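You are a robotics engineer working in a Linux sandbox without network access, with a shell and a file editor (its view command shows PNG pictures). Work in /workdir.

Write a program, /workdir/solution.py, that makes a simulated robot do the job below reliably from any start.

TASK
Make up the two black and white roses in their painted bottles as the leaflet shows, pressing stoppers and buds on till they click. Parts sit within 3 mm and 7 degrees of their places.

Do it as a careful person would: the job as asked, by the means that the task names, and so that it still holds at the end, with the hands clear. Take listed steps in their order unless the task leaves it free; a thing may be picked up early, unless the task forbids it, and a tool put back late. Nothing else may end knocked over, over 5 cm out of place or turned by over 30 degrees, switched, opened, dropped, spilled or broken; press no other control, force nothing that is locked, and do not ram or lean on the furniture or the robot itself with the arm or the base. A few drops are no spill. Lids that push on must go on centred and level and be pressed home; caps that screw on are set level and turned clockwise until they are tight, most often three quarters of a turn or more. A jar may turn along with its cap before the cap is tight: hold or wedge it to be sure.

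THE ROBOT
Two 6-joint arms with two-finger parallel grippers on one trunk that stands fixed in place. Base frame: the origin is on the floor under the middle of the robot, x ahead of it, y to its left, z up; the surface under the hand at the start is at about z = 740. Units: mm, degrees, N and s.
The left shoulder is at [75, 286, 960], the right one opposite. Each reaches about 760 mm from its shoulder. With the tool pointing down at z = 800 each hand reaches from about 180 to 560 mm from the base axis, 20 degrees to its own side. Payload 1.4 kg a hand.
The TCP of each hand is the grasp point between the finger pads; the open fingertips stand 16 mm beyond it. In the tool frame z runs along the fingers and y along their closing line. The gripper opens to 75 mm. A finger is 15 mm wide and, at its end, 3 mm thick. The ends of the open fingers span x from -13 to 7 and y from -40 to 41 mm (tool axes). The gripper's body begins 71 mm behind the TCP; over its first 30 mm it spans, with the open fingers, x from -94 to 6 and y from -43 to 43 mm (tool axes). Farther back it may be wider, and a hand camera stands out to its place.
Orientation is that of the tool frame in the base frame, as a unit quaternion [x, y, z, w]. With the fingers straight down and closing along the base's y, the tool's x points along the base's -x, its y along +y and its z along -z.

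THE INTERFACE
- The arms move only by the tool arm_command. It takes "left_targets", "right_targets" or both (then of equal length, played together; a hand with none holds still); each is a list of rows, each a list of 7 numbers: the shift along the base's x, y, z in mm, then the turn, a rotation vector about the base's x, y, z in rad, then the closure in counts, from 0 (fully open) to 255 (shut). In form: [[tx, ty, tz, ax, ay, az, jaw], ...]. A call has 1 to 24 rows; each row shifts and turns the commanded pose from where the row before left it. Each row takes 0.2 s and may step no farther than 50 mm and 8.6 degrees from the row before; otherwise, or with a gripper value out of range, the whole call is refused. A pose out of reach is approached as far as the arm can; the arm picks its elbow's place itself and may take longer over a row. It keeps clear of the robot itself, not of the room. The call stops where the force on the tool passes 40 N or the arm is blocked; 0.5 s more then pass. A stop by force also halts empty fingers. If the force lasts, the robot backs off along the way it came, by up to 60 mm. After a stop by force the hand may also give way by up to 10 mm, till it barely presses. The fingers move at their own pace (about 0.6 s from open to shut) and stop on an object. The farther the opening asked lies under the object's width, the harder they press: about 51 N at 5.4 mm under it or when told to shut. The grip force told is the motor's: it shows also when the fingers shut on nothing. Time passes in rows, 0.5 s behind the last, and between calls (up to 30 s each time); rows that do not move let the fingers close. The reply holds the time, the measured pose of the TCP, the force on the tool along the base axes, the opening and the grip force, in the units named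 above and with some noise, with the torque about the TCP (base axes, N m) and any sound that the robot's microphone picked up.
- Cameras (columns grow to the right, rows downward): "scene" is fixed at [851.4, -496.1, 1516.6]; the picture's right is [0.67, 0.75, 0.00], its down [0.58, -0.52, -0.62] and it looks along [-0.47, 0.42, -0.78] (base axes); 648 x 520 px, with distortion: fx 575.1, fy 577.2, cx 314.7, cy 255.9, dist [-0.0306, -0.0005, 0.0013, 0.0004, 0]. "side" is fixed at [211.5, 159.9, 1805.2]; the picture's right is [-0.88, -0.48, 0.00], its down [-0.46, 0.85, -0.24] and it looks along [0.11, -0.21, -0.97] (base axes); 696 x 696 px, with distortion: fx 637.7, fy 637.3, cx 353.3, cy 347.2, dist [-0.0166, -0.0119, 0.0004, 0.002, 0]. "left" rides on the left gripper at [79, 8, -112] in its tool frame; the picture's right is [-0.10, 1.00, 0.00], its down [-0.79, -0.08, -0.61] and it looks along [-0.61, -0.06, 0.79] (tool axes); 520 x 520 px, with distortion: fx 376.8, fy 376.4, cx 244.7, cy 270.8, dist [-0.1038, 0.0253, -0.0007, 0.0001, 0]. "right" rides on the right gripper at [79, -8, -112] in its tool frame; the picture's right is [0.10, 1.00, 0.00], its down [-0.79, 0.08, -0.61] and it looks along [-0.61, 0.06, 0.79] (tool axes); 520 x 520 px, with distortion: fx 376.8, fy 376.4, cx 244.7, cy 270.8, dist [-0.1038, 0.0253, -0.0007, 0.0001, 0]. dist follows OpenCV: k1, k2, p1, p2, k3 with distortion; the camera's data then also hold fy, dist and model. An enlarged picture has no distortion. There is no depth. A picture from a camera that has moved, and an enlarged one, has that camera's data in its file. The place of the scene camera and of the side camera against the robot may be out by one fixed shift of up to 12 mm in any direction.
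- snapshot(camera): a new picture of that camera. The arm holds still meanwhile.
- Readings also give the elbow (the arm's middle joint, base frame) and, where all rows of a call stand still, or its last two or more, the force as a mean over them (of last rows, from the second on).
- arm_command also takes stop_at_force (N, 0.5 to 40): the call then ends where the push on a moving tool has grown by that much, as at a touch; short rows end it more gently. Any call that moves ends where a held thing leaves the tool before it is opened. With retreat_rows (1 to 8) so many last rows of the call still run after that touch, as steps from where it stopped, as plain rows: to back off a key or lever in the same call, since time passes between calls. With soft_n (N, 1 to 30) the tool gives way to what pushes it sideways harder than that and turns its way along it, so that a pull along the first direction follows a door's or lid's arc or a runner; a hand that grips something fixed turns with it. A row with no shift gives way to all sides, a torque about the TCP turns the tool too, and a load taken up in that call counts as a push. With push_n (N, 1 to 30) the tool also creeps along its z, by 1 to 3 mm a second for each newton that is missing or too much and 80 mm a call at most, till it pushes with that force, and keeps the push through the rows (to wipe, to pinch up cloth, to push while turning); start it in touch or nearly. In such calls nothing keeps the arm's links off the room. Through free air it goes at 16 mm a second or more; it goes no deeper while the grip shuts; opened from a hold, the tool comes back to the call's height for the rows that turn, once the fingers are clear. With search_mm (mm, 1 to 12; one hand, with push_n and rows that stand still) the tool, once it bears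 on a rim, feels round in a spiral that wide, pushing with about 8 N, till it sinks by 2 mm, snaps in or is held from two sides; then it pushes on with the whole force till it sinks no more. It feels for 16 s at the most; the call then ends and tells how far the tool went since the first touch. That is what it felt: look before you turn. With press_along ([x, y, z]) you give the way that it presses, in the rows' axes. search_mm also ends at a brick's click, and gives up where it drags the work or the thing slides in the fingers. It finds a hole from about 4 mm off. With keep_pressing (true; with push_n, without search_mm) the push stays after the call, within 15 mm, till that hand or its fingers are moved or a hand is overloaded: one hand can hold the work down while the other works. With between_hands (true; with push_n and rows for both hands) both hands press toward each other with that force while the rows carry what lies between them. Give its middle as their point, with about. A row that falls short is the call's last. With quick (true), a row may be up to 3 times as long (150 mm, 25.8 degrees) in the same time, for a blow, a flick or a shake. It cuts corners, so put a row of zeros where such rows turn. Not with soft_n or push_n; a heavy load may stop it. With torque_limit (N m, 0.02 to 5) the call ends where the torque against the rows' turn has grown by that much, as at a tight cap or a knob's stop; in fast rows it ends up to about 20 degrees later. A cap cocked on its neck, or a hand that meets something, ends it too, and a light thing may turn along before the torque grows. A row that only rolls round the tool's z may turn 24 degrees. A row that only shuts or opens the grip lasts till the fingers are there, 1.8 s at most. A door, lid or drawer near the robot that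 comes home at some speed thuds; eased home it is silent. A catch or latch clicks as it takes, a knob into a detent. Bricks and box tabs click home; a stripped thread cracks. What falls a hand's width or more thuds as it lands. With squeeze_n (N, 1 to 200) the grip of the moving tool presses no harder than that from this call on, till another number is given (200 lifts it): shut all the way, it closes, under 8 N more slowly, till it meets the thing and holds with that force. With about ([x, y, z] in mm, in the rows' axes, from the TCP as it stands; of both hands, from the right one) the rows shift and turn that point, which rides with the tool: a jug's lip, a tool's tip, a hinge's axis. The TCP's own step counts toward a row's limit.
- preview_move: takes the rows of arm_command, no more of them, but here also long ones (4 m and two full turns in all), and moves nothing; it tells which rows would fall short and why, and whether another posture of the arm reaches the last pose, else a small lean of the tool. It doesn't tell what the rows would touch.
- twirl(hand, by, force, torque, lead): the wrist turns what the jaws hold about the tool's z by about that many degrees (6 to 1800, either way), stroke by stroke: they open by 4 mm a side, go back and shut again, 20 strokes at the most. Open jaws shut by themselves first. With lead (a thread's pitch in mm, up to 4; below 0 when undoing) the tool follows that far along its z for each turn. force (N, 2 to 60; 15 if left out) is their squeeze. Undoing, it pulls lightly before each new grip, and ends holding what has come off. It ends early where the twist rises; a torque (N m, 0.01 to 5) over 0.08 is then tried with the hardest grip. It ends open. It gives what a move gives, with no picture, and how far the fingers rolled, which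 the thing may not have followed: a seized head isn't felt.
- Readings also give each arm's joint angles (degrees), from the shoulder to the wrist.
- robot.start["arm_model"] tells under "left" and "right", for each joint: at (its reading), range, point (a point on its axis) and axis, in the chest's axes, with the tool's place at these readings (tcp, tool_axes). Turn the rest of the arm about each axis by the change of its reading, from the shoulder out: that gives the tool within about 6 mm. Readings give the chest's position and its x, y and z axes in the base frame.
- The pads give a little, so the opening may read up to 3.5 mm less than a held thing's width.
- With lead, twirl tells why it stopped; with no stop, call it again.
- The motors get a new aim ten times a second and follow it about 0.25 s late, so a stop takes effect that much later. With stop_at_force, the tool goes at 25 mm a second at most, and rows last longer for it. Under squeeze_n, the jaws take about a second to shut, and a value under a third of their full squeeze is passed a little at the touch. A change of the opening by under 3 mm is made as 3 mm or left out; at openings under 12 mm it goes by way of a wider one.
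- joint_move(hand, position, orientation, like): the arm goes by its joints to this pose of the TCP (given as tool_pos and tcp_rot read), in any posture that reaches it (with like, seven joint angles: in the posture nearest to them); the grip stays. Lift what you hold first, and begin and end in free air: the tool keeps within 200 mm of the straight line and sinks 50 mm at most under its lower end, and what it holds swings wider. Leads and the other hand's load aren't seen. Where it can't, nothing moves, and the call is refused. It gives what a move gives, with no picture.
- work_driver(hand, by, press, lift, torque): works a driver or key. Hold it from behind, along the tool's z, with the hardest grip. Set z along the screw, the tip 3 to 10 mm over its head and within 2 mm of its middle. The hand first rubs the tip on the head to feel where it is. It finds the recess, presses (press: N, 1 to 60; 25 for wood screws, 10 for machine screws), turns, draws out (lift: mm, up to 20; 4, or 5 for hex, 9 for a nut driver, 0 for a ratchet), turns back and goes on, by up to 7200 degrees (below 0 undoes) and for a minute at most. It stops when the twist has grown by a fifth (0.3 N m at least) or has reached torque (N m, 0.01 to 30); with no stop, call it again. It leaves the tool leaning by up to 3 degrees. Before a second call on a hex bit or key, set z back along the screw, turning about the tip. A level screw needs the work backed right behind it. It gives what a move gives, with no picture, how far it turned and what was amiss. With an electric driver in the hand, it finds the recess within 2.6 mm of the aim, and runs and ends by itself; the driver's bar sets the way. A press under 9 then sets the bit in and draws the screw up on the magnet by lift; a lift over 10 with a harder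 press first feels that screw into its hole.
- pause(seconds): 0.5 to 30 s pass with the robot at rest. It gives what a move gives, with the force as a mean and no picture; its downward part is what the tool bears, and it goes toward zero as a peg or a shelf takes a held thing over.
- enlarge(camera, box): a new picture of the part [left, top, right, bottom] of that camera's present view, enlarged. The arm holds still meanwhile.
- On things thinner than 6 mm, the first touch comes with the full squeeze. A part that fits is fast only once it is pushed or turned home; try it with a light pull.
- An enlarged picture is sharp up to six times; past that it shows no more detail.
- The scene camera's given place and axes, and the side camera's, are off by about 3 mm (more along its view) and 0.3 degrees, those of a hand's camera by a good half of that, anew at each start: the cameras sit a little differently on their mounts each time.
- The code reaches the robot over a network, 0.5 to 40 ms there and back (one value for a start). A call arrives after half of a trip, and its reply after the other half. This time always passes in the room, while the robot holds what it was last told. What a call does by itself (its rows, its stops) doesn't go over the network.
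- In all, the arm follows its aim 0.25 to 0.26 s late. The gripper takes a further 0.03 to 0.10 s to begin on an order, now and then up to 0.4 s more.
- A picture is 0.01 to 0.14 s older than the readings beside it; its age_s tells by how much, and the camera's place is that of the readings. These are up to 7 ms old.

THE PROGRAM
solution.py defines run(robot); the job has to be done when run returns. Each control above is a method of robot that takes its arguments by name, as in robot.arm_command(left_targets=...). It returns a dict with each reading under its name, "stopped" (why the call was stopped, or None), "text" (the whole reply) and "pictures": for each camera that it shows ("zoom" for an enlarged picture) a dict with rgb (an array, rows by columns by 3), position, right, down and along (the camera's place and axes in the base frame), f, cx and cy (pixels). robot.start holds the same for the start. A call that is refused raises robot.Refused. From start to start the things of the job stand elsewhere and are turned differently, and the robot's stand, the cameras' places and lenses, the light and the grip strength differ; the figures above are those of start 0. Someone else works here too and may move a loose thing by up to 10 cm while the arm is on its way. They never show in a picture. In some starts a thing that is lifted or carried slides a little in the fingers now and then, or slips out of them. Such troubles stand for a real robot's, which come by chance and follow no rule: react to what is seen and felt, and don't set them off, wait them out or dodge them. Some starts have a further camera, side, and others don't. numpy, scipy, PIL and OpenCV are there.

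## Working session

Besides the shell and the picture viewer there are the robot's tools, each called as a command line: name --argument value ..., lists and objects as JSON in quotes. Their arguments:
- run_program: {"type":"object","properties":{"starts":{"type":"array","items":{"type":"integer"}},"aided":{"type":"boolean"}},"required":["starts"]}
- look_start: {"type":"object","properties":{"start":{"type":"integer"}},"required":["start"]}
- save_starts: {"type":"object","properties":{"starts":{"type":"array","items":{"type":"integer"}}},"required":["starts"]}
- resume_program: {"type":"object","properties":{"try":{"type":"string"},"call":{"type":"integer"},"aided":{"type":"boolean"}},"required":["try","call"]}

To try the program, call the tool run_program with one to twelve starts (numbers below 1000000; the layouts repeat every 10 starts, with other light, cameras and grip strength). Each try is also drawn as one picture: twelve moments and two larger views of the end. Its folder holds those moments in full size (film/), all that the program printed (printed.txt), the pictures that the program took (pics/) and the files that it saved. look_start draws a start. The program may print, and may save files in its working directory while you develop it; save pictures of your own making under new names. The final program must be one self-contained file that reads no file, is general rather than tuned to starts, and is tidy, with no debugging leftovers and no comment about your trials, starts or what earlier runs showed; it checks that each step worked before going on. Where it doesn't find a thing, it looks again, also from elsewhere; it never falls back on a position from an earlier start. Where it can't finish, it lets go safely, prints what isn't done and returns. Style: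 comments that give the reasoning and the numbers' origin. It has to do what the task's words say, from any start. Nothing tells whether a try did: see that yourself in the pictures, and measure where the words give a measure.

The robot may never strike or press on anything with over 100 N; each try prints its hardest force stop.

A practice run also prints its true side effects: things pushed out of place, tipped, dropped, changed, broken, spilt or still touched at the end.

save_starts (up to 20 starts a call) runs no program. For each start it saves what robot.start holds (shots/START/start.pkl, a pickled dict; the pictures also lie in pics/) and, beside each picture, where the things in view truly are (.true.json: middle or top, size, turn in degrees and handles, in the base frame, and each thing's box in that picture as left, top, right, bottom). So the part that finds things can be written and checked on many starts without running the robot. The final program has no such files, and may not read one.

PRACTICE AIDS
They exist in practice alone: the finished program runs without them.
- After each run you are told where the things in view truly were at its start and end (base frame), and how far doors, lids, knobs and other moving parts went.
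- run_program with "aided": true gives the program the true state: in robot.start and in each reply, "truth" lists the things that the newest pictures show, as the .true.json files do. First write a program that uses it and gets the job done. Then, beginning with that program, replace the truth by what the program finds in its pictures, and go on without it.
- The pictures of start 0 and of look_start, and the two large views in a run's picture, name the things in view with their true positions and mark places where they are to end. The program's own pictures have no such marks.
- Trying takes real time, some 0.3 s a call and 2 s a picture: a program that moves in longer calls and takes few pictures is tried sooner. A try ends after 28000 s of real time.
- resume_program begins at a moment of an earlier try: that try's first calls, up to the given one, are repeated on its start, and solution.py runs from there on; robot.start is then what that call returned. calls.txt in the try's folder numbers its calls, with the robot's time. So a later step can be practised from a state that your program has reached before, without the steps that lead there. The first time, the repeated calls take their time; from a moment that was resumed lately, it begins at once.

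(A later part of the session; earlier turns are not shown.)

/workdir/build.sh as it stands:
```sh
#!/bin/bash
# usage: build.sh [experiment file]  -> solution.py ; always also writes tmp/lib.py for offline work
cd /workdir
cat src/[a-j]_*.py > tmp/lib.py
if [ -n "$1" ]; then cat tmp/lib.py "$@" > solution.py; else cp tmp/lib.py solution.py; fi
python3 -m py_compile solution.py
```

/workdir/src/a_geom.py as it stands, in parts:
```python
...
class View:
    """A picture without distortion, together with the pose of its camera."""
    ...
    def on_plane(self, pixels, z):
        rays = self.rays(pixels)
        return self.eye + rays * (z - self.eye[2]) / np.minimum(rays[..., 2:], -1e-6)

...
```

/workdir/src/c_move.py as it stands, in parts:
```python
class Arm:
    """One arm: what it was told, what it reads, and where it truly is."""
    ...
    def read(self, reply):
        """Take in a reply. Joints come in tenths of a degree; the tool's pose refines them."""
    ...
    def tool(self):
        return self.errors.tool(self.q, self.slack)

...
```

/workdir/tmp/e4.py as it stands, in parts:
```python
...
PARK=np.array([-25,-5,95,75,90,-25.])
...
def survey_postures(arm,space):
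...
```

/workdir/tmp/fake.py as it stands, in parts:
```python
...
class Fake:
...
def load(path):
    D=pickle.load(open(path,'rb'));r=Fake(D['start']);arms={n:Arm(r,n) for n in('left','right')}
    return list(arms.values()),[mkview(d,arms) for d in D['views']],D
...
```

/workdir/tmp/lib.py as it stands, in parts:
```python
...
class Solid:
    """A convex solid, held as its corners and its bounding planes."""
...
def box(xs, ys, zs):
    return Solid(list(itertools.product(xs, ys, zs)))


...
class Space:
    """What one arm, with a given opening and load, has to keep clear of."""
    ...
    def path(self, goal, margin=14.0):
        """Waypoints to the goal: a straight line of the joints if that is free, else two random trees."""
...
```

```bash
cd /workdir && cat src/a_geom.py src/b_arm.py src/c_move.py
```

```text
"""Make up the pair of bottle roses as the leaflet shows."""
import itertools

import cv2
import numpy as np
from scipy.linalg import block_diag
from scipy.spatial import ConvexHull
from scipy.spatial.transform import Rotation

X, Y, Z = np.eye(3)


class Trouble(Exception):
    """A step did not work out; the message says what was seen or felt."""


# --------------------------------------------------------------------------------------
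# Geometry.  Poses are 4 x 4 matrices in mm; angles are in degrees; arrays may be stacked.
# --------------------------------------------------------------------------------------

def norm(v):
    return np.linalg.norm(v, axis=-1)


def unit(v):
    v = np.asarray(v, float)
    return v / np.maximum(norm(v), 1e-12)[..., None]


def turn(rotvec):
    """Rotation matrices for rotation vectors given in degrees."""
    v = np.radians(np.asarray(rotvec, float))
    return Rotation.from_rotvec(v.reshape(-1, 3)).as_matrix().reshape(v.shape + (3,))


def about(axis, angle):
    return turn(np.asarray(angle, float)[..., None] * axis)


def turn_of(R):
    """Rotation vectors in degrees for rotation matrices."""
    return np.degrees(Rotation.from_matrix(R.reshape(-1, 3, 3)).as_rotvec()).reshape(R.shape[:-1])


def angle(a, b):
    return np.degrees(np.arccos(np.clip((unit(a) * unit(b)).sum(-1), -1, 1)))


def pose(R=np.eye(3), p=(0, 0, 0)):
    R, p = np.asarray(R, float), np.asarray(p, float)
    T = np.zeros(np.broadcast_shapes(R.shape[:-2], p.shape[:-1]) + (4, 4))
    T[..., :3, :3], T[..., :3, 3], T[..., 3, 3] = R, p, 1
    return T


def inv(T):
    R = np.swapaxes(T[..., :3, :3], -1, -2)
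    return pose(R, -(R @ T[..., :3, 3:])[..., 0])


def carry(T, points):
    """Points (n x 3, or one) taken through one pose or a stack of them."""
    points = np.asarray(points, float)
    if points.ndim == 1:
        return T[..., :3, :3] @ points + T[..., :3, 3]
    return points @ np.swapaxes(T[..., :3, :3], -1, -2) + T[..., None, :3, 3]


def nudged(T, step):
    """T shifted by step[:3] and turned about its own origin by step[3:], along world axes."""
    step = np.asarray(step, float)
    return pose(turn(step[..., 3:]) @ T[..., :3, :3], T[..., :3, 3] + step[..., :3])


def shifted(T, shift):
    return pose(T[..., :3, :3], T[..., :3, 3] + shift)


def step_to(A, B):
    """The step for which nudged(A, step) is B."""
    R = B[..., :3, :3] @ np.swapaxes(A[..., :3, :3], -1, -2)
    return np.concatenate([B[..., :3, 3] - A[..., :3, 3], turn_of(R)], -1)


def swing(a, b):
    """The shortest rotation that takes direction a to direction b."""
    axis = np.cross(a, b)
    axis = np.where(norm(axis)[..., None] < 1e-9, np.cross(a, X + 0.37 * Y), axis)
    return turn(unit(axis) * angle(a, b)[..., None])


def grid(*axes):
    """All combinations of the given values, one flat array for each axis."""
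    return [g.ravel() for g in np.meshgrid(*axes, indexing="ij")]


class View:
    """A picture without distortion, together with the pose of its camera."""

    def __init__(self, picture, T):
        self.K = np.array([[picture["f"], 0, picture["cx"]],
                           [0, picture.get("fy", picture["f"]), picture["cy"]], [0, 0, 1.0]])
        self.rgb = np.ascontiguousarray(picture["rgb"], np.uint8)
        if "dist" in picture:
            self.rgb = cv2.undistort(self.rgb, self.K, np.asarray(picture["dist"], float))
        self.T, self.f = T, self.K[0, 0]
        self.size = np.array(self.rgb.shape[1::-1])
        self.screens = []           # bodies of the robot that stand in this view

    @property
    def eye(self):
        return self.T[:3, 3]

    def project(self, points):
        """Pixels and depths of world points."""
        p = (points - self.eye) @ self.T[:3, :3] @ self.K.T
        return p[..., :2] / np.maximum(p[..., 2:], 1.0), p[..., 2]

    def rays(self, pixels):
        ones = np.ones(np.shape(pixels)[:-1] + (1,))
        return np.concatenate([pixels, ones], -1) @ np.linalg.inv(self.K).T @ self.T[:3, :3].T

    def on_plane(self, pixels, z):
        rays = self.rays(pixels)
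        return self.eye + rays * (z - self.eye[2]) / np.minimum(rays[..., 2:], -1e-6)

    def inside(self, pixels, margin=2):
        return ((pixels >= margin) & (pixels < self.size - 1 - margin)).all(-1)

    def cover(self, solids):
        """A mask of the pixels that the solids cover."""
        mask = np.zeros(self.rgb.shape[:2], np.uint8)
        for solid in solids:
            pixels, depth = self.project(solid.corners)
            if (depth > 5).sum() >= 3:
                outline = cv2.convexHull(np.clip(pixels[depth > 5], -1e4, 1e4).astype(np.float32))
                cv2.fillConvexPoly(mask, outline.round().astype(np.int32), 1)
        return mask

    def open_mask(self):
        """A mask of the pixels that are well clear of the robot."""
        grow = 2 * int(self.f / 60) + 1
        return 1 - cv2.dilate(self.cover(self.screens), np.ones((grow, grow), np.uint8))


def camera_pose(picture):
    axes = np.array([picture["right"], picture["down"], picture["along"]]).T
    return pose(Rotation.from_matrix(axes).as_matrix(), picture["position"])


def sample(image, pixels):
    """Bilinear samples of an image at an array of pixels."""
    flat = np.asarray(pixels, np.float32).reshape(-1, 2)
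    padded = np.concatenate([flat, np.zeros((-len(flat) % 256 or 256, 2), np.float32)])
    out = cv2.remap(image, padded.reshape(-1, 256, 2), None, cv2.INTER_LINEAR,
                    borderMode=cv2.BORDER_REPLICATE)
    return out.reshape((-1,) + image.shape[2:])[:len(flat)].reshape(pixels.shape[:-1] + image.shape[2:])


# --------------------------------------------------------------------------------------
# The arms.  Joint vectors hold the six real joints as they are read: base, shoulder,
# elbow, wrist pitch, wrist swing, roll.
# --------------------------------------------------------------------------------------

REAL_JOINTS = [0, 1, 3, 4, 5, 6]            # the third of the seven that are told is rigid
FLIP = np.diag([-1.0, 1.0, -1.0])           # the tool's axes when it points straight down


class Chain:
    """Forward and inverse kinematics of one arm. The lengths are those of arm_model."""

    LINKS = np.array([264.0, 252.24, 74.0])     # upper arm, forearm, wrist
    KINK = 13.76                                # the forearm's chord rises 60 mm in 245 mm
    SHOULDER = 20.0                             # ahead of the base joint's axis
    TCP = np.array([-44.0, 0.0, -166.3])        # from where swing and roll axes cross

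    def __init__(self, side, base=np.zeros(6), links=np.zeros(3)):
        self.side = side
        self.base = nudged(pose(p=[60, 300 * side, 960]), base)
        self.links = self.LINKS + links

    def frames(self, q):
        """The tool's pose, and for each joint a point on its axis and that axis."""
        q = np.moveaxis(np.asarray(q, float), -1, 0)
        yaw = self.base[:3, :3] @ about(Z, -self.side * q[0])
        shoulder = self.base[:3, 3] + self.SHOULDER * yaw[..., 0]
        elbow = shoulder + self.links[0] * (yaw @ about(Y, q[1]))[..., 2]
        wrist = elbow + self.links[1] * (yaw @ about(Y, q[1] + q[2] - 90 - self.KINK))[..., 0]
        pitch = yaw @ about(Y, q[1] + q[2] + q[3] - 180)
        cross = wrist - self.links[2] * pitch[..., 2]
        R = pitch @ about(X, self.side * (q[4] - 90)) @ about(Z, self.side * q[5])
        points = [self.base[:3, 3] + 0 * shoulder, shoulder, elbow, wrist, cross, cross]
        axes = [-self.side * yaw[..., 2], yaw[..., 1], yaw[..., 1], yaw[..., 1],
                self.side * pitch[..., 0], self.side * R[..., 2]]
        return pose(R @ FLIP, cross + R @ self.TCP), np.stack(points, -2), np.stack(axes, -2)

    def forward(self, q):
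        return self.frames(q)[0]

    def jacobian(self, q, point=None):
        """Shift of a point on the tool (the TCP if none) and turn, per degree of each joint."""
        T, points, axes = self.frames(q)
        point = T[:3, 3] if point is None else point
        return np.vstack([np.radians(np.cross(axes, point - points)).T, axes.T])

    def inverse(self, T):
        """Joints for tool poses, elbow up; NaN where the pose is too far away."""
        T = inv(self.base) @ T
        R = T[..., :3, :3] @ FLIP
        cross = T[..., :3, 3] - R @ self.TCP
        yaw = np.degrees(np.arctan2(cross[..., 1], cross[..., 0]))
        M = about(Z, -yaw) @ R
        pitch = np.arctan2(M[..., 0, 2], M[..., 2, 2])
        upper, fore, wrist = self.links
        out = norm(cross[..., :2]) - self.SHOULDER + wrist * np.sin(pitch)
        up = cross[..., 2] + wrist * np.cos(pitch)
        with np.errstate(invalid="ignore"):
            bend = np.arccos((out ** 2 + up ** 2 - upper ** 2 - fore ** 2) / (2 * upper * fore))
        lean = np.degrees(np.arctan2(out, up) - np.arctan2(fore * np.sin(bend), upper + fore * np.cos(bend)))
        elbow = np.degrees(bend) + self.KINK
        return np.stack([-self.side * yaw, lean, elbow, np.degrees(pitch) + 180 - lean - elbow,
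                         90 - self.side * np.degrees(np.arcsin(np.clip(M[..., 1, 2], -1, 1))),
                         self.side * np.degrees(np.arctan2(M[..., 1, 0], M[..., 1, 1]))], -1)


class Errors:
    """How the true arm differs from what its motors read. Each entry: usual value, spread."""

    PRIOR = {
        "zero": ([0] * 6, [1, 1, 1.5, 3, 3, 3]),                      # joint zeros, degrees
        "base": ([0] * 6, [7, 7, 4, 0.4, 0.6, 0.4]),                  # mm and degrees
        "links": ([0] * 3, [1.5] * 3),                                # mm
        "mount": ([0] * 6, [2, 2, 2, 0.25, 0.25, 0.25]),              # the camera on the hand
        "sag": ([0, 0.11, -0.15, 0.8, 0.9, 0], [1e-3, 0.06, 0.08, 0.25, 0.5, 1e-3]),  # degrees per N m
        "gain": ([0, -0.55, 0, 0, 0, 0], [0.15, 0.3, 0.25, 0.3, 0.2, 0.05]),       # degrees per radian
        "play": ([0.17, 0.06, 0.04, 0.04, 0.07, 0.07], [0.03] * 6),   # half the backlash, degrees
    }
    MEAN, SPREAD = (np.concatenate(column).astype(float) for column in zip(*PRIOR.values()))
    MIDDLE = np.array([25, 20, 90, 60, 90, 0])
    MASSES = [1.5, 1.0, 0.45, 0.4, 0.8]         # kg, estimates for the links from the upper arm out

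    def __init__(self, side, mount, values=MEAN):
        ends = np.cumsum([len(mean) for mean, _ in self.PRIOR.values()])
        self.zero, base, links, shift, self.sag, self.gain, self.play = np.split(values, ends[:-1])
        self.values, self.chain, self.mount = values, Chain(side, base, links), nudged(mount, shift)

    def bend(self, q, slack):
        """True minus read joint angles. slack tells to which side the backlash is taken up."""
        T, points, axes = self.chain.frames(q)
        middles = [(points[..., i, :] + points[..., i + 1, :]) / 2 for i in (1, 2, 3, 4)]
        middles.append(carry(T, [-35, 0, -100]))
        torque = np.zeros(np.shape(q))
        for i, (middle, mass) in enumerate(zip(middles, self.MASSES)):
            lever = (middle[..., None, :] - points[..., :i + 2, :]) / 1000
            torque[..., :i + 2] += (np.cross(lever, -9.81 * mass * Z) * axes[..., :i + 2, :]).sum(-1)
        return self.zero + self.sag * torque + self.gain * np.radians(q - self.MIDDLE) - self.play * slack

    def tool(self, q, slack=0):
        return self.chain.forward(q + self.bend(q, slack))

    def joints(self, T, slack=0):
        """The readings at which the tool truly has the pose T."""
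        true = self.chain.inverse(T)
        safe = np.nan_to_num(true)
        return true - self.bend(safe - self.bend(safe, slack), slack)


class Arm:
    """One arm: what it was told, what it reads, and where it truly is."""

    # A joint comes to rest this far behind its command (degrees), going up and going down.
    LAG_UP = np.array([0.45, 0.95, 0.65, 0.50, 0.70, 0.65])
    LAG_DOWN = np.array([0.30, 1.45, 0.85, 0.55, 0.55, 0.55])

    def __init__(self, robot, name):
        self.robot, self.name = robot, name
        self.side = 1 if name == "left" else -1
        self.ideal = Chain(self.side)
        model = robot.start["arm_model"][name]
        self.limits = np.array(model["range"], float)[REAL_JOINTS]
        self.q = np.array(model["at"], float)[REAL_JOINTS]
        self.told, self.slack, self.jaw = self.q.copy(), np.zeros(6), 0
        self.lens = robot.start["pictures"][name]
        self.given_mount = inv(self.ideal.forward(self.q)) @ camera_pose(self.lens)
        self.errors = Errors(self.side, self.given_mount)
        self.read(robot.start)

    def read(self, reply):
        """Take in a reply. Joints come in tenths of a degree; the tool's pose refines them."""
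        coarse = np.array(reply[self.name + "_joint angles"], float)[REAL_JOINTS]
        tool = pose(Rotation.from_quat(reply[self.name + "_tcp_rot"]).as_matrix(), reply[self.name + "_tool_pos"])
        noise = np.array([0.1] * 3 + [0.04] * 3 + [0.03] * 6)
        rows = np.vstack([self.ideal.jacobian(coarse), np.eye(6)]) / noise[:, None]
        misfit = np.r_[step_to(self.ideal.forward(coarse), tool), np.zeros(6)] / noise
        q = coarse + np.linalg.lstsq(rows, misfit, rcond=None)[0]
        self.slack = np.clip(self.slack + (q - self.q) / np.maximum(self.errors.play, 0.02), -1, 1)
        self.q = q
        self.gap = reply[self.name + "_finger_gap"]
        self.grip = reply[self.name + "_finger_force"]
        self.force = np.array(reply[self.name + "_contact_force"], float)

    @property
    def tool(self):
        return self.errors.tool(self.q, self.slack)

    def play(self, path, rest=0, pace=1.0, **options):
        """Command the joints along a path, then stand still for so many rows."""
        joints = [self.told]
        for q in path:
            ends = self.ideal.forward(np.linspace(joints[-1], q, 9))
            steps = step_to(ends[:-1], ends[1:])
            # A row may step 50 mm and 8.6 degrees; stay well under both.
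            count = max(norm(steps[:, :3]).sum() / 36, norm(steps[:, 3:]).sum() / 7) / pace
            joints.extend(np.linspace(joints[-1], q, max(1, int(np.ceil(count))) + 1)[1:])
        joints = np.array(joints + [joints[-1]] * rest)
        poses = self.ideal.forward(joints)
        steps = step_to(poses[:-1], poses[1:])
        rows = [[*map(float, s[:3]), *map(float, np.radians(s[3:])), int(self.jaw)] for s in steps]
        for first in range(0, len(rows), 24):
            reply = self.robot.arm_command(**{self.name + "_targets": rows[first:first + 24]}, **options)
            self.read(reply)
            self.told = joints[min(first + 24, len(rows))]
            if reply["stopped"]:
                break
        return reply

    def lead(self, direction):
        """How far a command must lie ahead for the joints to arrive, coming this way."""
        way = np.clip(direction / 0.15, -1, 1)
        return way * np.where(way > 0, self.LAG_UP, self.LAG_DOWN)

    def centred(self):
        """The command that leaves every joint in the middle of its friction band."""
        return self.q + (self.LAG_UP - self.LAG_DOWN) / 2

    def go(self, path, rest=4, **options):
        """Run along the waypoints and come to rest at the last one."""
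        before = self.q if len(path) < 2 else path[-2]
        return self.play(list(path[:-1]) + [path[-1] + self.lead(path[-1] - before)], rest, **options)

    def solids(self):
        tool = self.tool
        return [solid.at(tool) for solid in finger_solids(self.gap) + HAND_SOLIDS]

    def look(self, point=None, width=None):
        """A picture from the hand's camera: all of it, or so many mm wide round a point."""
        T = self.tool @ self.errors.mount
        if point is None:
            picture = self.robot.snapshot(camera=self.name)["pictures"][self.name]
        else:
            lens, seen = self.lens, carry(inv(T), point)
            flat = seen[:2] / seen[2]
            middle = lens["f"] * flat * (1 + lens["dist"][0] * flat @ flat) + [lens["cx"], lens["cy"]]
            size = np.array(lens["rgb"].shape[1::-1])
            # Past six times an enlargement shows no more detail.
            half = int(np.clip(lens["f"] * width / seen[2] / 2, size.min() / 12, size.min() / 2 - 2))
            middle = np.clip(middle, half, size - half - 1).astype(int)
            corners = [int(c) for c in (*(middle - half), *(middle + half))]
            picture = self.robot.enlarge(camera=self.name, box=corners)["pictures"]["zoom"]
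        view = View(picture, T)
        view.arm, view.q, view.slack, view.screens = self, self.q, self.slack, self.solids()
        return view
```

```bash
cd /workdir && cat src/d_solid.py src/e_plan.py src/f_calib.py; cat tmp/e4.py tmp/e4run.py tmp/fake.py tmp/env.py
```

```text
# --------------------------------------------------------------------------------------
# Solids, for keeping clear of things and for knowing what hides what.
# --------------------------------------------------------------------------------------

class Solid:
    """A convex solid, held as its corners and its bounding planes."""

    def __init__(self, corners, planes=None):
        self.corners = np.asarray(corners, float)
        if planes is None:
            planes = ConvexHull(self.corners).equations
            planes = planes[np.unique(planes.round(3), axis=0, return_index=True)[1]]
        self.planes = planes
        self.low, self.high = self.corners.min(0), self.corners.max(0)

    def at(self, T):
        return Solid(carry(T, self.corners), self.planes @ inv(T))

    def distance(self, points):
        """Signed distance; beside an edge it is on the short side, which is the safe one."""
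        return (points @ self.planes[:, :3].T + self.planes[:, 3]).max(-1)

    def hides(self, eye, points, margin=0.0):
        """Which lines of sight pass through the solid, grown by the margin."""
        start = self.planes[:, :3] @ eye + self.planes[:, 3] - margin
        slope = (points - eye) @ self.planes[:, :3].T
        cut = -start / np.where(np.abs(slope) < 1e-9, 1e-9, slope)
        enter = np.where(slope < -1e-9, cut, 0).max(-1)
        leave = np.where(slope >= -1e-9, cut, 1).min(-1)
        return np.maximum(enter, 0) < np.minimum(leave, 1)


def box(xs, ys, zs):
    return Solid(list(itertools.product(xs, ys, zs)))


def ring(radius, z, count=12, centre=(0, 0)):
    around = np.linspace(0, 2 * np.pi, count, endpoint=False)
    return np.c_[centre[0] + radius * np.cos(around), centre[1] + radius * np.sin(around), np.full(count, z)]


def turned(profile, centre=(0, 0), count=12):
    """The convex solid of revolution round z through the (radius, z) pairs."""
    return Solid(np.vstack([ring(r, z, count, centre) for r, z in profile]))


def clearance(solids, points, radii, far=30.0):
    """The least gap (up to far) between any solid and spheres; points: (..., spheres, 3)."""
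    flat = points.reshape(-1, 3)
    reach = np.broadcast_to(radii, points.shape[:-1]).ravel()
    gap = np.full(len(flat), far)
    if len(flat):
        x, y, z = np.ascontiguousarray(flat.T)
        pad = far + np.max(radii)
        low, high = flat.min(0) - pad, flat.max(0) + pad
        for solid in solids:
            if (solid.low > high).any() or (solid.high < low).any():
                continue
            a, b = solid.low - pad, solid.high + pad
            near = np.flatnonzero((z < b[2]) & (z > a[2]) & (y > a[1]) & (y < b[1]) & (x > a[0]) & (x < b[0]))
            gap[near] = np.minimum(gap[near], solid.distance(flat[near]) - reach[near])
    return gap.reshape(points.shape[:-1]).min(-1)


# The gripper in its tool frame, measured in the other hand's pictures. A finger is a
# triangle with a straight edge on the camera's side, and it thickens toward its root.
TIP = 16.0
FINGER_DEPTH = [0, 32, 57, 75, 84]                  # from the tip
FINGER_THICK = [2.2, 7.4, 17, 24, 24]
FINGER_BACK = [-5.5, -35, -60, -94, -94]            # x of the slanted edge
FINGER_FRONT = 6.0


def finger_solids(gap):
    out = []
    for side in (1, -1):
        cuts = [[(x, side * (gap / 2 + y), TIP - d) for x in (back, FINGER_FRONT) for y in (0, thick)]
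                for d, thick, back in zip(FINGER_DEPTH, FINGER_THICK, FINGER_BACK)]
        out += [Solid(cuts[0] + cuts[1]), Solid(cuts[1] + cuts[2]), Solid(cuts[2] + cuts[3] + cuts[4])]
    return out


HAND_SOLIDS = [box((-96, 8), (-45, 45), (-97, -66)), turned([(32, -95), (32, -215)], (-44, 0))]


def hand_spheres(gap, side):
    """Spheres (x, y, z, radius) that fill the fingers, the gripper's body and its camera."""
    out = []
    for depth in (1.2, 4, 8, 13, 19, 26, 34, 43, 53, 64, 75):
        r = np.interp(depth, FINGER_DEPTH, FINGER_THICK) / 2
        back = np.interp(depth, FINGER_DEPTH, FINGER_BACK)
        for x in np.linspace(back + r, FINGER_FRONT - r, 3 if depth < 10 else 5):
            out += [(x, s * (gap / 2 + r), TIP - depth, r) for s in (1, -1)]
    out += [(x, y, -82, 19) for x in (-81, -56, -32, -7) for y in (-30, 0, 30)]
    out += [(-44, 0, z, 34) for z in (-110, -140, -170)] + [(-82, 0, -105, 18)]
    out += [(x, 4 * side, -128, 14) for x in (5, 30, 55)] + [(88, 8 * side, -123, 30)]
    return np.array(out, float)


def link_spheres(chain, q):
    """Centres (..., n, 3) and radii of spheres round the upper arm, forearm and wrist."""
    _, points, axes = chain.frames(q)
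    shoulder, elbow, wrist, cross = (points[..., i, :] for i in (1, 2, 3, 4))
    centres = [shoulder + (elbow - shoulder) * t for t in (0.5, 0.75)]
    centres += [elbow + (wrist - elbow) * t for t in np.linspace(0, 1, 6)]
    centres += [(wrist + cross) / 2, cross + 45 * chain.side * axes[..., 4, :]]
    return np.stack(centres, -2), np.array([42, 42, 62, 58, 52, 48, 45, 45, 48, 42.0])


# The robot's own shelf and post.
TRUNK = [box((-70, 168), (-405, 405), (840, 897)), box((-70, 110), (-90, 90), (0, 840)),
         turned([(32, 890), (32, 1900)], (-30, 0))]


# --------------------------------------------------------------------------------------
# Free space and paths.
# --------------------------------------------------------------------------------------

class Space:
    """What one arm, with a given opening and load, has to keep clear of."""

    SPARE = 3.0         # degrees kept from the joints' ends: a command runs ahead of its joint

    def __init__(self, arm, solids, other=None, gap=None, load=None):
        self.arm, self.solids = arm, TRUNK + list(solids)
        self.hand = hand_spheres(arm.gap if gap is None else gap, arm.side)
        if load is not None:
            self.hand = np.vstack([self.hand, np.c_[load, np.full(len(load), 1.0)]])
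        self.other = None if other is None else Space(other, []).spheres(other.q)

    def spheres(self, q):
        errors = self.arm.errors
        true = q + errors.bend(q, 0)
        links, radii = link_spheres(errors.chain, true)
        hand = carry(errors.chain.forward(true), self.hand[:, :3])
        return np.concatenate([hand, links], -2), np.r_[self.hand[:, 3], radii]

    def within_limits(self, q):
        low, high = self.arm.limits.T
        with np.errstate(invalid="ignore"):
            # With the elbow nearly straight, small moves of the tool need big ones of the joints.
            return ((q > low + self.SPARE) & (q < high - self.SPARE)).all(-1) & (q[..., 2] > 27)

    def gaps(self, q, far=30.0):
        """The clearance in each of the postures q (n x 6); -99 where the joints cannot go."""
        out = np.full(len(q), -99.0)
        valid = np.flatnonzero(self.within_limits(q))
        for rows in np.array_split(valid, len(valid) // 400 + 1) if len(valid) else []:
            points, radii = self.spheres(q[rows])
            out[rows] = clearance(self.solids, points, radii, far)
            if self.other is not None:
                out[rows] = np.minimum(out[rows], self.gaps_to_other(points, radii))
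        return out

    def gaps_to_other(self, points, radii):
        centres, sizes = self.other
        near = ((centres > points.min((0, 1)) - 150) & (centres < points.max((0, 1)) + 150)).all(1)
        if not near.any():
            return np.inf
        # Every other sphere will do, for the arms keep 12 mm more from each other than from things.
        points, radii = points[:, ::-2], radii[::-2]
        centres, sizes = centres[near][::-2], sizes[near][::-2]
        square = (points ** 2).sum(-1)[..., None] + (centres ** 2).sum(-1) - 2 * points @ centres.T
        return (np.sqrt(np.maximum(square, 0)) - sizes - radii[:, None]).min((1, 2)) - 12

    def line(self, a, b):
        """Postures from a to b, so close together that no point of the hand moves over some 10 mm."""
        sweep = np.abs(b - a) @ [8, 8, 7, 4, 3, 2]
        return np.linspace(a, b, int(sweep / 14) + 2)

    def path(self, goal, margin=14.0):
        """Waypoints to the goal: a straight line of the joints if that is free, else two random trees."""
        start = self.arm.q
        low, high = self.arm.limits.T
        start = np.clip(start, low + self.SPARE + 0.1, high - self.SPARE - 0.1)
        start[2] = max(start[2], 27.1)
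        ends = np.array([start, goal])
        end_gaps = self.gaps(ends)

        def free_part(a, b):
            """The free postures from a toward b. Near its ends a path may be as tight as they are."""
            line = self.line(a, b)
            away = np.abs(line[:, None] - ends) @ [8, 8, 7, 4, 3, 2]
            need = np.minimum(margin, (end_gaps - 0.5 + 0.1 * away).min(1))
            blocked = np.flatnonzero(self.gaps(line, margin + 1) < need)
            return (line, True) if not len(blocked) else (line[:blocked[0]], False)

        if end_gaps[1] < -50:
            raise Trouble("the %s arm cannot reach that far" % self.arm.name)
        if free_part(start, goal)[1]:
            return [goal]
        rng = np.random.default_rng(0)
        trees = [[[start]], [[goal]]]
        for count in range(600):
            own, far = trees[count % 2], trees[1 - count % 2]
            aim = start + (goal - start) * rng.uniform() + rng.normal([0, -10, -8, 5, 0, 0], [18, 15, 18, 20, 20, 25])
            branch = min(own, key=lambda b: norm(b[-1] - aim))
            line, _ = free_part(branch[-1], aim)
            if len(line) < 5:
                continue
            own.append(branch + [line[-3]])
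            match = min(far, key=lambda b: norm(b[-1] - own[-1][-1]))
            if free_part(own[-1][-1], match[-1])[1]:
                way = own[-1] + match[::-1]
                way = way[::-1] if count % 2 else way
                short = [0]
                while short[-1] < len(way) - 1:
                    i = short[-1]
                    short.append(next(j for j in range(len(way) - 1, i, -1) if j == i + 1 or free_part(way[i], way[j])[1]))
                return [way[i] for i in short[1:]]
        raise Trouble("no free path for the %s arm" % self.arm.name)


# --------------------------------------------------------------------------------------
# Calibration. The hands truly lie millimetres and degrees from where they are read, but the
# difference is a smooth function of the joints (see Errors). It is found by following
# features of the bench through the hands' pictures.
# --------------------------------------------------------------------------------------

def feature_tracks(views):
    """Features seen in three views or more, as arrays of view, track and pixel."""
    sift = cv2.SIFT_create(700, contrastThreshold=0.012, enable_precise_upscale=True)
    found = []
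    for view in views:
        keys, codes = sift.detectAndCompute(cv2.cvtColor(view.rgb, cv2.COLOR_RGB2GRAY), view.open_mask())
        pixels = np.array([key.pt for key in keys]).reshape(-1, 2)
        spots = view.on_plane(pixels, 760)
        keep = (spots[:, 0] > 230) & (spots[:, 0] < 1000) & (np.abs(spots[:, 1]) < 700)
        codes = np.zeros((0, 128), np.float32) if codes is None else codes[keep]
        found.append((pixels[keep], np.sqrt(codes / codes.sum(1, keepdims=True)), spots[keep, :2]))
    parent = {}

    def root(node):
        while parent.setdefault(node, node) != node:
            node = parent[node]
        return node

    for i, j in itertools.combinations(range(len(views)), 2):
        (pa, ca, sa), (pb, cb, sb) = found[i], found[j]
        if min(len(pa), len(pb)) < 14:
            continue
        # Uncalibrated, the two rays of one feature meet the bench some centimetres apart.
        apart = (sa ** 2).sum(1)[:, None] + (sb ** 2).sum(1) - 2 * sa @ sb.T
        like = np.where(apart < 130 ** 2, ca @ cb.T, 0)
        best, (second, first) = like.argmax(1), np.partition(like, -2, axis=1)[:, -2:].T
        good = (1 - first < 0.55 * (1 - second)) & (first > 0.87) & (like.argmax(0)[best] == np.arange(len(pa)))
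        pairs = np.flatnonzero(good)
        if len(pairs) >= 14:
            _, agree = cv2.findFundamentalMat(pa[pairs], pb[best[pairs]], cv2.USAC_DEFAULT, 1.0, 0.99, 500)
            if agree is not None and agree.sum() >= 12:
                for a in pairs[agree.ravel() > 0]:
                    parent[root((i, a))] = root((j, best[a]))
    tracks = {}
    for node in list(parent):
        tracks.setdefault(root(node), []).append(node)
    tracks = [t for t in tracks.values() if len(t) >= 3 and len({v for v, _ in t}) == len(t)]
    if len(tracks) < 100:
        raise Trouble("too few features of the bench to calibrate the arms")
    rows = [(v, k, *found[v][0][n]) for k, track in enumerate(tracks) for v, n in track]
    rows = np.array(rows)
    return rows[:, 0].astype(int), rows[:, 1].astype(int), rows[:, 2:]


def flat_patch(points, slope, tolerance, within):
    """The biggest set of points on one plane of about that slope (degrees); its mask and normal."""
    rng = np.random.default_rng(0)
    a, b, c = points[rng.integers(len(points), size=(3, 1500))]
    normals = unit(np.cross(b - a, c - a))
    normals *= np.where(normals[:, 2:] < 0, -1, 1)
    on = np.abs(normals @ points.T - (normals * a).sum(1)[:, None]) < tolerance
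    on &= (np.abs(angle(normals, Z) - slope) < within)[:, None] & (norm(normals) > 0.5)[:, None]
    on = on[on.sum(1).argmax()]
    if on.sum() < 12:
        return on, None
    normal = np.linalg.svd(points[on] - points[on].mean(0), full_matrices=False)[2][2]
    return on, normal * np.sign(normal[2])


def adjust(arms, views, tracks):
    """Bundle adjustment of the cameras' poses, tied to the arms' models. Returns the features' places."""
    which, track, pixels = tracks
    count, size = len(views), len(Errors.MEAN)
    T = np.array([view.T for view in views])
    K = np.array([view.K for view in views])[which]
    spots = np.array([views[v].on_plane(p, 765) for v, p in zip(which, pixels)])
    points = np.array([np.median(spots[track == k], 0) for k in range(track.max() + 1)])
    unmodelled = np.array([0.35] * 3 + [0.06] * 3)      # what the model leaves over: mm, degrees
    for step in range(30):
        offset = points[track] - T[which, :3, 3]
        seen = np.einsum("nij,nkj,nk->ni", K, T[which, :3, :3], offset)
        depth = np.maximum(seen[:, 2:], 30)
        misfit = seen[:, :2] / depth - pixels
        by_point = (K[:, :2] - (seen[:, :2] / depth)[..., None] * Z) @ np.swapaxes(T[which, :3, :3], 1, 2)
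        by_point /= depth[..., None]
        by_camera = np.concatenate([-by_point, np.radians(np.cross(by_point, offset[:, None]))], 2)
        # Wrong matches fade out as the scale of the robust weight shrinks to the pixel noise.
        weight = 1 / (1 + (misfit ** 2).sum(1) / max(0.6, 30 * 0.7 ** step) ** 2) / 0.5 ** 2
        by_both = np.concatenate([by_camera, by_point], 2)
        blocks = np.einsum("n,nki,nkj->nij", weight, by_both, by_both)
        pulls = np.einsum("n,nki,nk->ni", weight, by_both, misfit)
        own, pull = np.zeros((count, 6, 6)), np.zeros((count, 6))
        firm, drag = np.tile(1e-4 * np.eye(3), (len(points), 1, 1)), np.zeros((len(points), 3))
        link = np.zeros((len(points), count, 6, 3))
        np.add.at(own, which, blocks[:, :6, :6])
        np.add.at(pull, which, pulls[:, :6])
        np.add.at(firm, track, blocks[:, 6:, 6:])
        np.add.at(drag, track, pulls[:, 6:])
        link[track, which] = blocks[:, :6, 6:]
        link, soft = link.reshape(len(points), -1, 3), np.linalg.inv(firm)
        H, g = np.zeros((6 * count + 2 * size,) * 2), np.zeros(6 * count + 2 * size)
        H[:6 * count, :6 * count] = block_diag(*own) - np.tensordot(link @ soft, link, ([0, 2], [0, 2]))
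        g[:6 * count] = pull.ravel() - np.einsum("pij,pj->i", link @ soft, drag)
        for n, arm in enumerate(arms):
            mine = [i for i, view in enumerate(views) if view.arm is arm]
            q, slack = (np.array([getattr(views[i], name) for i in mine]) for name in ("q", "slack"))
            trials = arm.errors.values + np.vstack([np.zeros(size), 0.01 * np.eye(size)])
            models = [Errors(arm.side, arm.given_mount, values) for values in trials]
            gaps = np.array([step_to(m.tool(q, slack) @ m.mount, T[mine]) / unmodelled for m in models])
            rows = np.zeros((6 * len(mine) + size, len(g)))
            columns = 6 * count + n * size + np.arange(size)
            rows[:-size, columns] = (gaps[1:] - gaps[0]).reshape(size, -1).T / 0.01
            rows[np.arange(6 * len(mine)), (6 * np.array(mine)[:, None] + np.arange(6)).ravel()] = \
                np.tile(1 / unmodelled, len(mine))
            rows[-size:, columns] = np.diag(1 / Errors.SPREAD)
            H += rows.T @ rows
            g += rows.T @ np.r_[gaps[0].ravel(), (arm.errors.values - Errors.MEAN) / Errors.SPREAD]
        change = -np.linalg.solve(H, g)
        T = nudged(T, change[:6 * count].reshape(-1, 6))
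        points -= np.einsum("pij,pj->pi", soft, drag + change[:6 * count] @ link)
        for arm, part in zip(arms, change[6 * count:].reshape(2, size)):
            arm.errors = Errors(arm.side, arm.given_mount, arm.errors.values + part)
    for view, placed in zip(views, T):
        view.T = placed
    sound = np.bincount(track[norm(misfit) < 1], minlength=len(points)) >= 3
    return points[sound & (np.trace(soft, axis1=1, axis2=2) < 3.0 ** 2)]

import pickle,time
PARK=np.array([-25,-5,95,75,90,-25.])
def aimed(arm, target, eye, roll, off):
    along=unit(target-eye)
    inhand=unit(arm.errors.mount[:3,:3]@np.array([0,-np.tan(np.radians(off)),1]))
    R=turn(along*roll[:,None])@swing(FLIP@inhand+0*along,along)@FLIP
    return pose(R,eye-R@arm.errors.mount[:3,3])
def survey_postures(arm,space):
    out=[]
    for x,y,lean in ((250,90,12),(250,330,12),(430,90,0),(430,350,0)):
        T=pose(about(Z,-arm.side*(10 if y<200 else -15))@about(Y,lean)@FLIP,[x+40,y*arm.side,930 if x<300 else 940])
        out.append(arm.ideal.inverse(T))
    rng=np.random.default_rng(0);n=3000
    target=np.array([440,0,770])
    eye=target+unit(rng.normal([0,arm.side*.4,1],[.6,.6,.2],(n,3)))*rng.uniform(240,380,(n,1))
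    q=arm.ideal.inverse(aimed(arm,target,eye,rng.uniform(-180,180,n),14))
    q=q[space.gaps(q)>20]
    print(len(q),np.round(out),space.gaps(np.array(out)))
    for _ in range(11):
        out.append(q[norm(q[:,None]-np.array(out)).min(1).argmax()])
    order=[];here=arm.q
    while out:
        here=out.pop(int(np.argmin([np.abs(here-o).max() for o in out])));order.append(here)
    return order
def calibrate(robot):
    arms=[Arm(robot,'left'),Arm(robot,'right')]
    roof=[box((200,1200),(-900,900),(0,875)),Solid([(x,y,z) for x,z in((620,740),(770,1010),(1100,1010),(1100,740)) for y in(-350,350)])]
    views=[]
    for a,o in (arms,arms[::-1]):
        o.go(Space(o,roof,a).path(PARK),0)
        sp=Space(a,roof,o)
        for q in survey_postures(a,sp):
            a.go(sp.path(q))
            views.append(a.look())
    return arms,views
def dump(arms,views,name,**kw):
    pickle.dump(dict(start={k:v for k,v in arms[0].robot.start.items()},views=[dict(rgb=v.rgb,K=v.K,T=v.T,arm=v.arm.name,q=v.q,slack=v.slack,screens=[s.corners for s in v.screens]) for v in views],**kw),open(name,'wb'))
def run(robot):
    t=time.time()
    arms,views=calibrate(robot)
    dump(arms,views,'survey.pkl')
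    print('survey',time.time()-t);t=time.time()
    tr=feature_tracks(views);print('tracks',tr[1].max(),len(tr[1]),time.time()-t)
    P=adjust(arms,views,tr);print(len(P),time.time()-t)
    for a in arms:print(a.errors.values.round(2))
from env import *
class Fake:
    def __init__(s,start): s.start=start
def load(path):
    D=pickle.load(open(path,'rb'));r=Fake(D['start']);arms={n:Arm(r,n) for n in('left','right')}
    return list(arms.values()),[mkview(d,arms) for d in D['views']],D
def mkview(d,arms=None):
    v=View(dict(rgb=d['rgb'],f=d['K'][0,0],fy=d['K'][1,1],cx=d['K'][0,2],cy=d['K'][1,2]),d['T'])
    v.arm=arms[d['arm']] if arms else d['arm'];v.q=d['q'];v.slack=d['slack'];v.screens=[Solid(c) for c in d['screens']]
    return v
import os,sys;os.environ['OPENBLAS_NUM_THREADS']='1'
sys.path.insert(0,'/workdir/tmp')
from lib import *
import pickle,json,glob,time
from mont import mont
np.set_printoptions(precision=2,suppress=True,linewidth=200)
def last(n=0,s='*'):
    r=sorted(glob.glob(f'/workdir/runs/*_start{s}'));return r[-1-n]
```

View /workdir/start0/pics/000_scene.png

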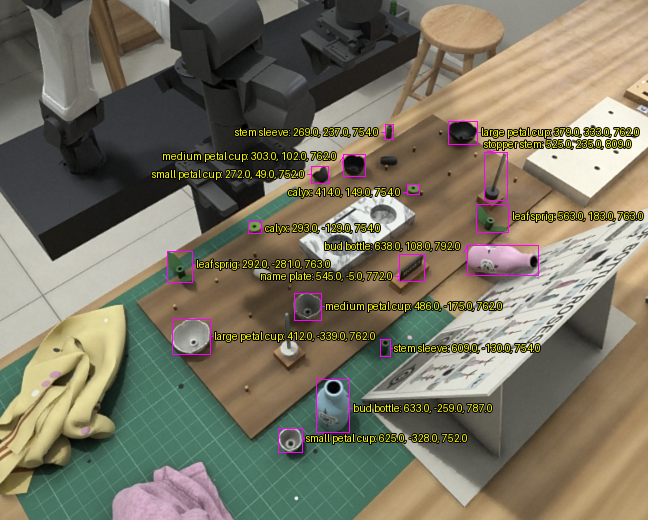

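View /workdir/start0/pics/000_side.png

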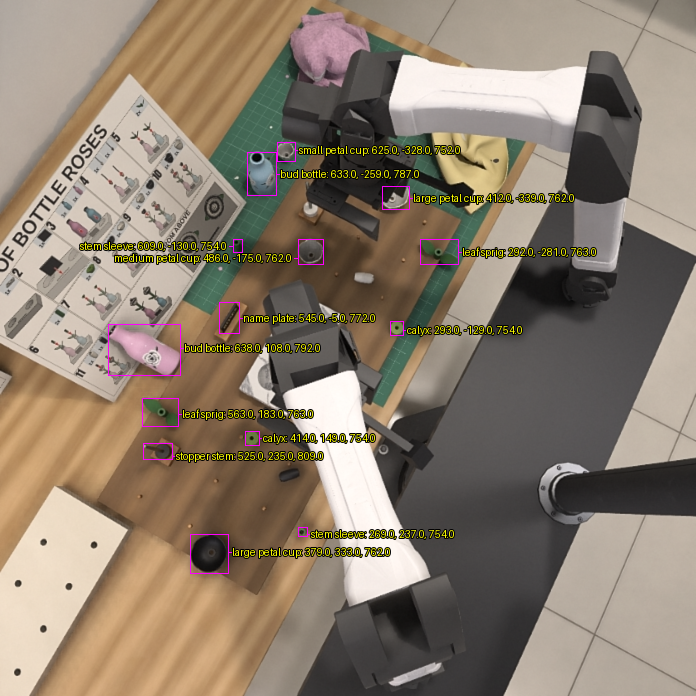

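```bash
cd /workdir && python3 - <<'E'
import re
s=open('tmp/e4.py').read()
s=s.replace("((250,90,12),(250,330,12),(430,90,0),(430,350,0))","((250,90,12),(250,330,12),(430,110,-14),(430,350,-10))")
open('tmp/e4.py','w').write(s)
E
./build.sh; cat > tmp/t.py <<'E'
from env import *
from fake import *
exec(open('/workdir/tmp/e4.py').read())
st=pickle.load(open('/workdir/shots/0/start.pkl','rb'))
r=Fake(st);arms=[Arm(r,'left'),Arm(r,'right')]
roof=[box((200,1200),(-900,900),(0,875)),Solid([(x,y,z) for x,z in((620,740),(770,1010),(1100,1010),(1100,740)) for y in(-350,350)])]
print(arms[0].limits)
for a,o in (arms,arms[::-1]):
    t=time.time()
    p=Space(o,roof,a).path(PARK);print(np.array(p));o.q=PARK
    sp=Space(a,roof,o)
    for q in survey_postures(a,sp):
        p=sp.path(q);a.q=q
        T=a.tool@a.errors.mount
        v=View(a.lens,T)
        print(len(p),q,T[:3,3],v.on_plane(np.array([[260,130.],[0,0],[520,0],[0,260],[520,260]]),750)[:,:2].round().ravel())
    print(time.time()-t)
E
cd tmp && python3 t.py
```

```text
[[-148.  173.]
 [ -88.  118.]
 [   2.  175.]
 [ -88.   88.]
 [   2.  178.]
 [-118.  118.]]
[[-25.  -5.  95.  75.  90. -25.]]
224 [[ 36.  28.  84.  79.  85.  26.]
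 [ -9.  13. 105.  74.  89.   6.]
 [ 25.  39.  61.  67.  94.  14.]
 [ -7.  33.  71.  67.  91.   8.]] [30. 30. 30. 30.]
1 [36.1  27.93 84.28 78.6  84.75 25.61] [ 241.94  104.82 1052.82] [ 271.  103.  145.  -44.  239.  287.  315. -149.  434.  293.]
1 [24.78 38.78 60.86 66.81 93.54 14.36] [ 372.15  134.56 1026.49] [ 536.  109.  407.  -23.  496.  287.  607. -203.  783.  361.]
1 [-7.22 32.64 70.67 66.78 91.35  7.66] [ 377.64  332.98 1033.99] [517. 373. 458. 198. 407. 519. 701. 129. 620. 685.]
1 [ -9.33  13.06 104.75  74.13  88.82   5.55] [ 240.33  324.46 1054.1 ] [268. 335. 216. 148. 161. 489. 415. 124. 336. 578.]
1 [ 37.65  25.92  68.92  74.97  92.98 -46.51] [ 382.47  173.56 1098.92] [ 458.   37.  268.  139.  680.  137.  179.  -88.  853. -174.]
1 [ 19.46  15.29 100.33  46.75  67.76 -80.62] [448.47 261.05 995.15] [ 468.   27.  360.  180.  680.   42.  192.    7.  929. -624.]
2 [  51.51   -4.82  139.4     5.95  109.4  -105.41] [ 348.77  141.34 1051.66] [ 491.  -13.  491.  191.  833. -366.  328.  155.  489. -512.]
1 [ 72.09  20.85 100.1   53.26 136.49 -53.54] [ 256.31   52.1  1086.55] [ 498.   15.  392.  225. 1051. -151.  245.   91.  718. -421.]
1 [ 44.57  -1.55 122.63  29.97  99.3   -5.22] [229.07 171.94 981.94] [ 432.   36.  246.   36.  523.  214.  296. -229. 1244.   38.]
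2 [  2.48  18.55 112.16  40.18  39.48  75.31] [ 351.87  171.06 1069.06] [ 419.  -46.  744. -472.  196.  -40.  806.  -56.  271.  147.]
1 [ 32.9  -22.89 148.8    9.23  79.26 110.84] [ 205.14   56.97 1059.73] [ 425.  -41.  928. -427.  218.  -54. 1251.    8.  233.  106.]
1 [ 57.09  12.12  98.51  52.77 109.33  88.24] [ 176.44  -59.36 1024.75] [ 398.  -11.  415. -233.  229.   72.  973. -294.  375.  291.]
1 [43.62 39.38 50.17 84.48 93.16 99.8 ] [ 312.6  -104.8  1089.06] [ 407.  -23.  506. -225.  208.   16.  770.  -94.  272.  254.]
1 [  8.86  48.21  54.34  84.41  48.32 111.41] [ 539.6   100.26 1094.7 ] [ 426.  -51.  652. -117.   90. -277.  637.   92.   77.   51.]
1 [  45.24   38.91   50.68   82.31  101.63 -110.86] [ 496.59   30.38 1126.1 ] [ 483.   -2.  509.  232.  650. -176.  274.  215.  448. -322.]
0.11649084091186523
[[-25.  -5.  95.  75.  90. -25.]]
187 [[ 36.  28.  84.  79.  85.  26.]
 [ -9.  13. 105.  74.  89.   6.]
 [ 25.  39.  61.  67.  94.  14.]
 [ -7.  33.  71.  67.  91.   8.]] [30. 30. 30. 30.]
1 [ -9.33  13.06 104.75  74.13  88.82   5.55] [ 239.6  -324.22 1055.47] [ 272. -311.  163. -469.  220. -125.  339. -552.  421.  -96.]
1 [-7.22 32.64 70.67 66.78 91.35  7.66] [ 376.48 -332.66 1035.02] [ 520. -349.  408. -499.  462. -178.  624. -652.  708.  -96.]
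1 [24.78 38.78 60.86 66.81 93.54 14.36] [ 370.92 -134.78 1027.45] [ 528.  -85.  489. -269.  401.   42.  770. -327.  599.  237.]
1 [36.1  27.93 84.28 78.6  84.75 25.61] [ 241.23 -104.92 1054.22] [ 264.  -80.  232. -268.  139.   66.  427. -269.  308.  177.]
1 [ -1.28  24.38 102.97  54.65  37.26  47.37] [ 334.96 -212.04 1061.75] [ 436.   66.  218.  -28.  798.  890.  326. -184. 1047.  333.]
2 [ 31.69 -10.16 129.38  29.2   83.4   -7.92] [ 225.73 -219.5   980.25] [ 402.  -22.  445. -212.  216.   -2.  934.  -80.  292.  462.]
1 [ 71.71  20.46  99.11  56.09 134.75 -29.23] [ 222.3   -79.99 1064.2 ] [ 451.  -40. 1050.  -58.  293. -173. 1014.  435.  209.  -33.]
1 [ 27.27  32.44  73.65  65.21  75.6  -44.77] [ 413.16 -204.11 1010.54] [ 423.  -29.  557. -146.  254.  -82.  724.   65.  145.  214.]
1 [ 17.64   5.07 112.39  39.69  67.86 -76.84] [ 410.09 -286.54  998.88] [ 441.  -44.  671.  -70.  329. -192. 1027.  724.  171.  -14.]
1 [  39.14   43.46   58.76   73.19   89.66 -107.63] [ 529.23  -66.43 1029.93] [ 462.  -22.  607.   89.  461. -189.  465.  256.  266. -172.]
1 [ 71.19  31.1   81.47  65.77 134.91 -95.9 ] [ 316.4    67.38 1118.49] [ 491.  -25.  659.  209.  611. -366.  399.  240.  309. -281.]
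1 [  66.25   -4.36  138.06   11.64  128.71 -110.06] [ 287.63  -84.94 1088.14] [ 494.  -13.  770.  343.  565. -249.  397.  311.  338. -213.]
2 [ 64.41   7.83 109.58  44.48 117.91  93.92] [139.13  61.26 991.5 ] [ 413.   35.  227.  -46.  433.  262.  387. -266. 1531.  523.]
1 [ 10.66  33.73  73.83  70.77  51.22 107.58] [ 481.68  -91.63 1119.35] [455.  49. 176. 193. 692. 164. 182. -84. 696. -76.]
1 [  5.03   0.34 138.46  11.07  43.25 111.84] [ 326.24 -156.89 1076.17] [471.  61. 235. 172. 940. 324. 238. -70. 793. -91.]
0.1224355697631836
```

```bash
cd /workdir && ./build.sh tmp/e4.py tmp/e4run.py
```

```text
(no output)
```

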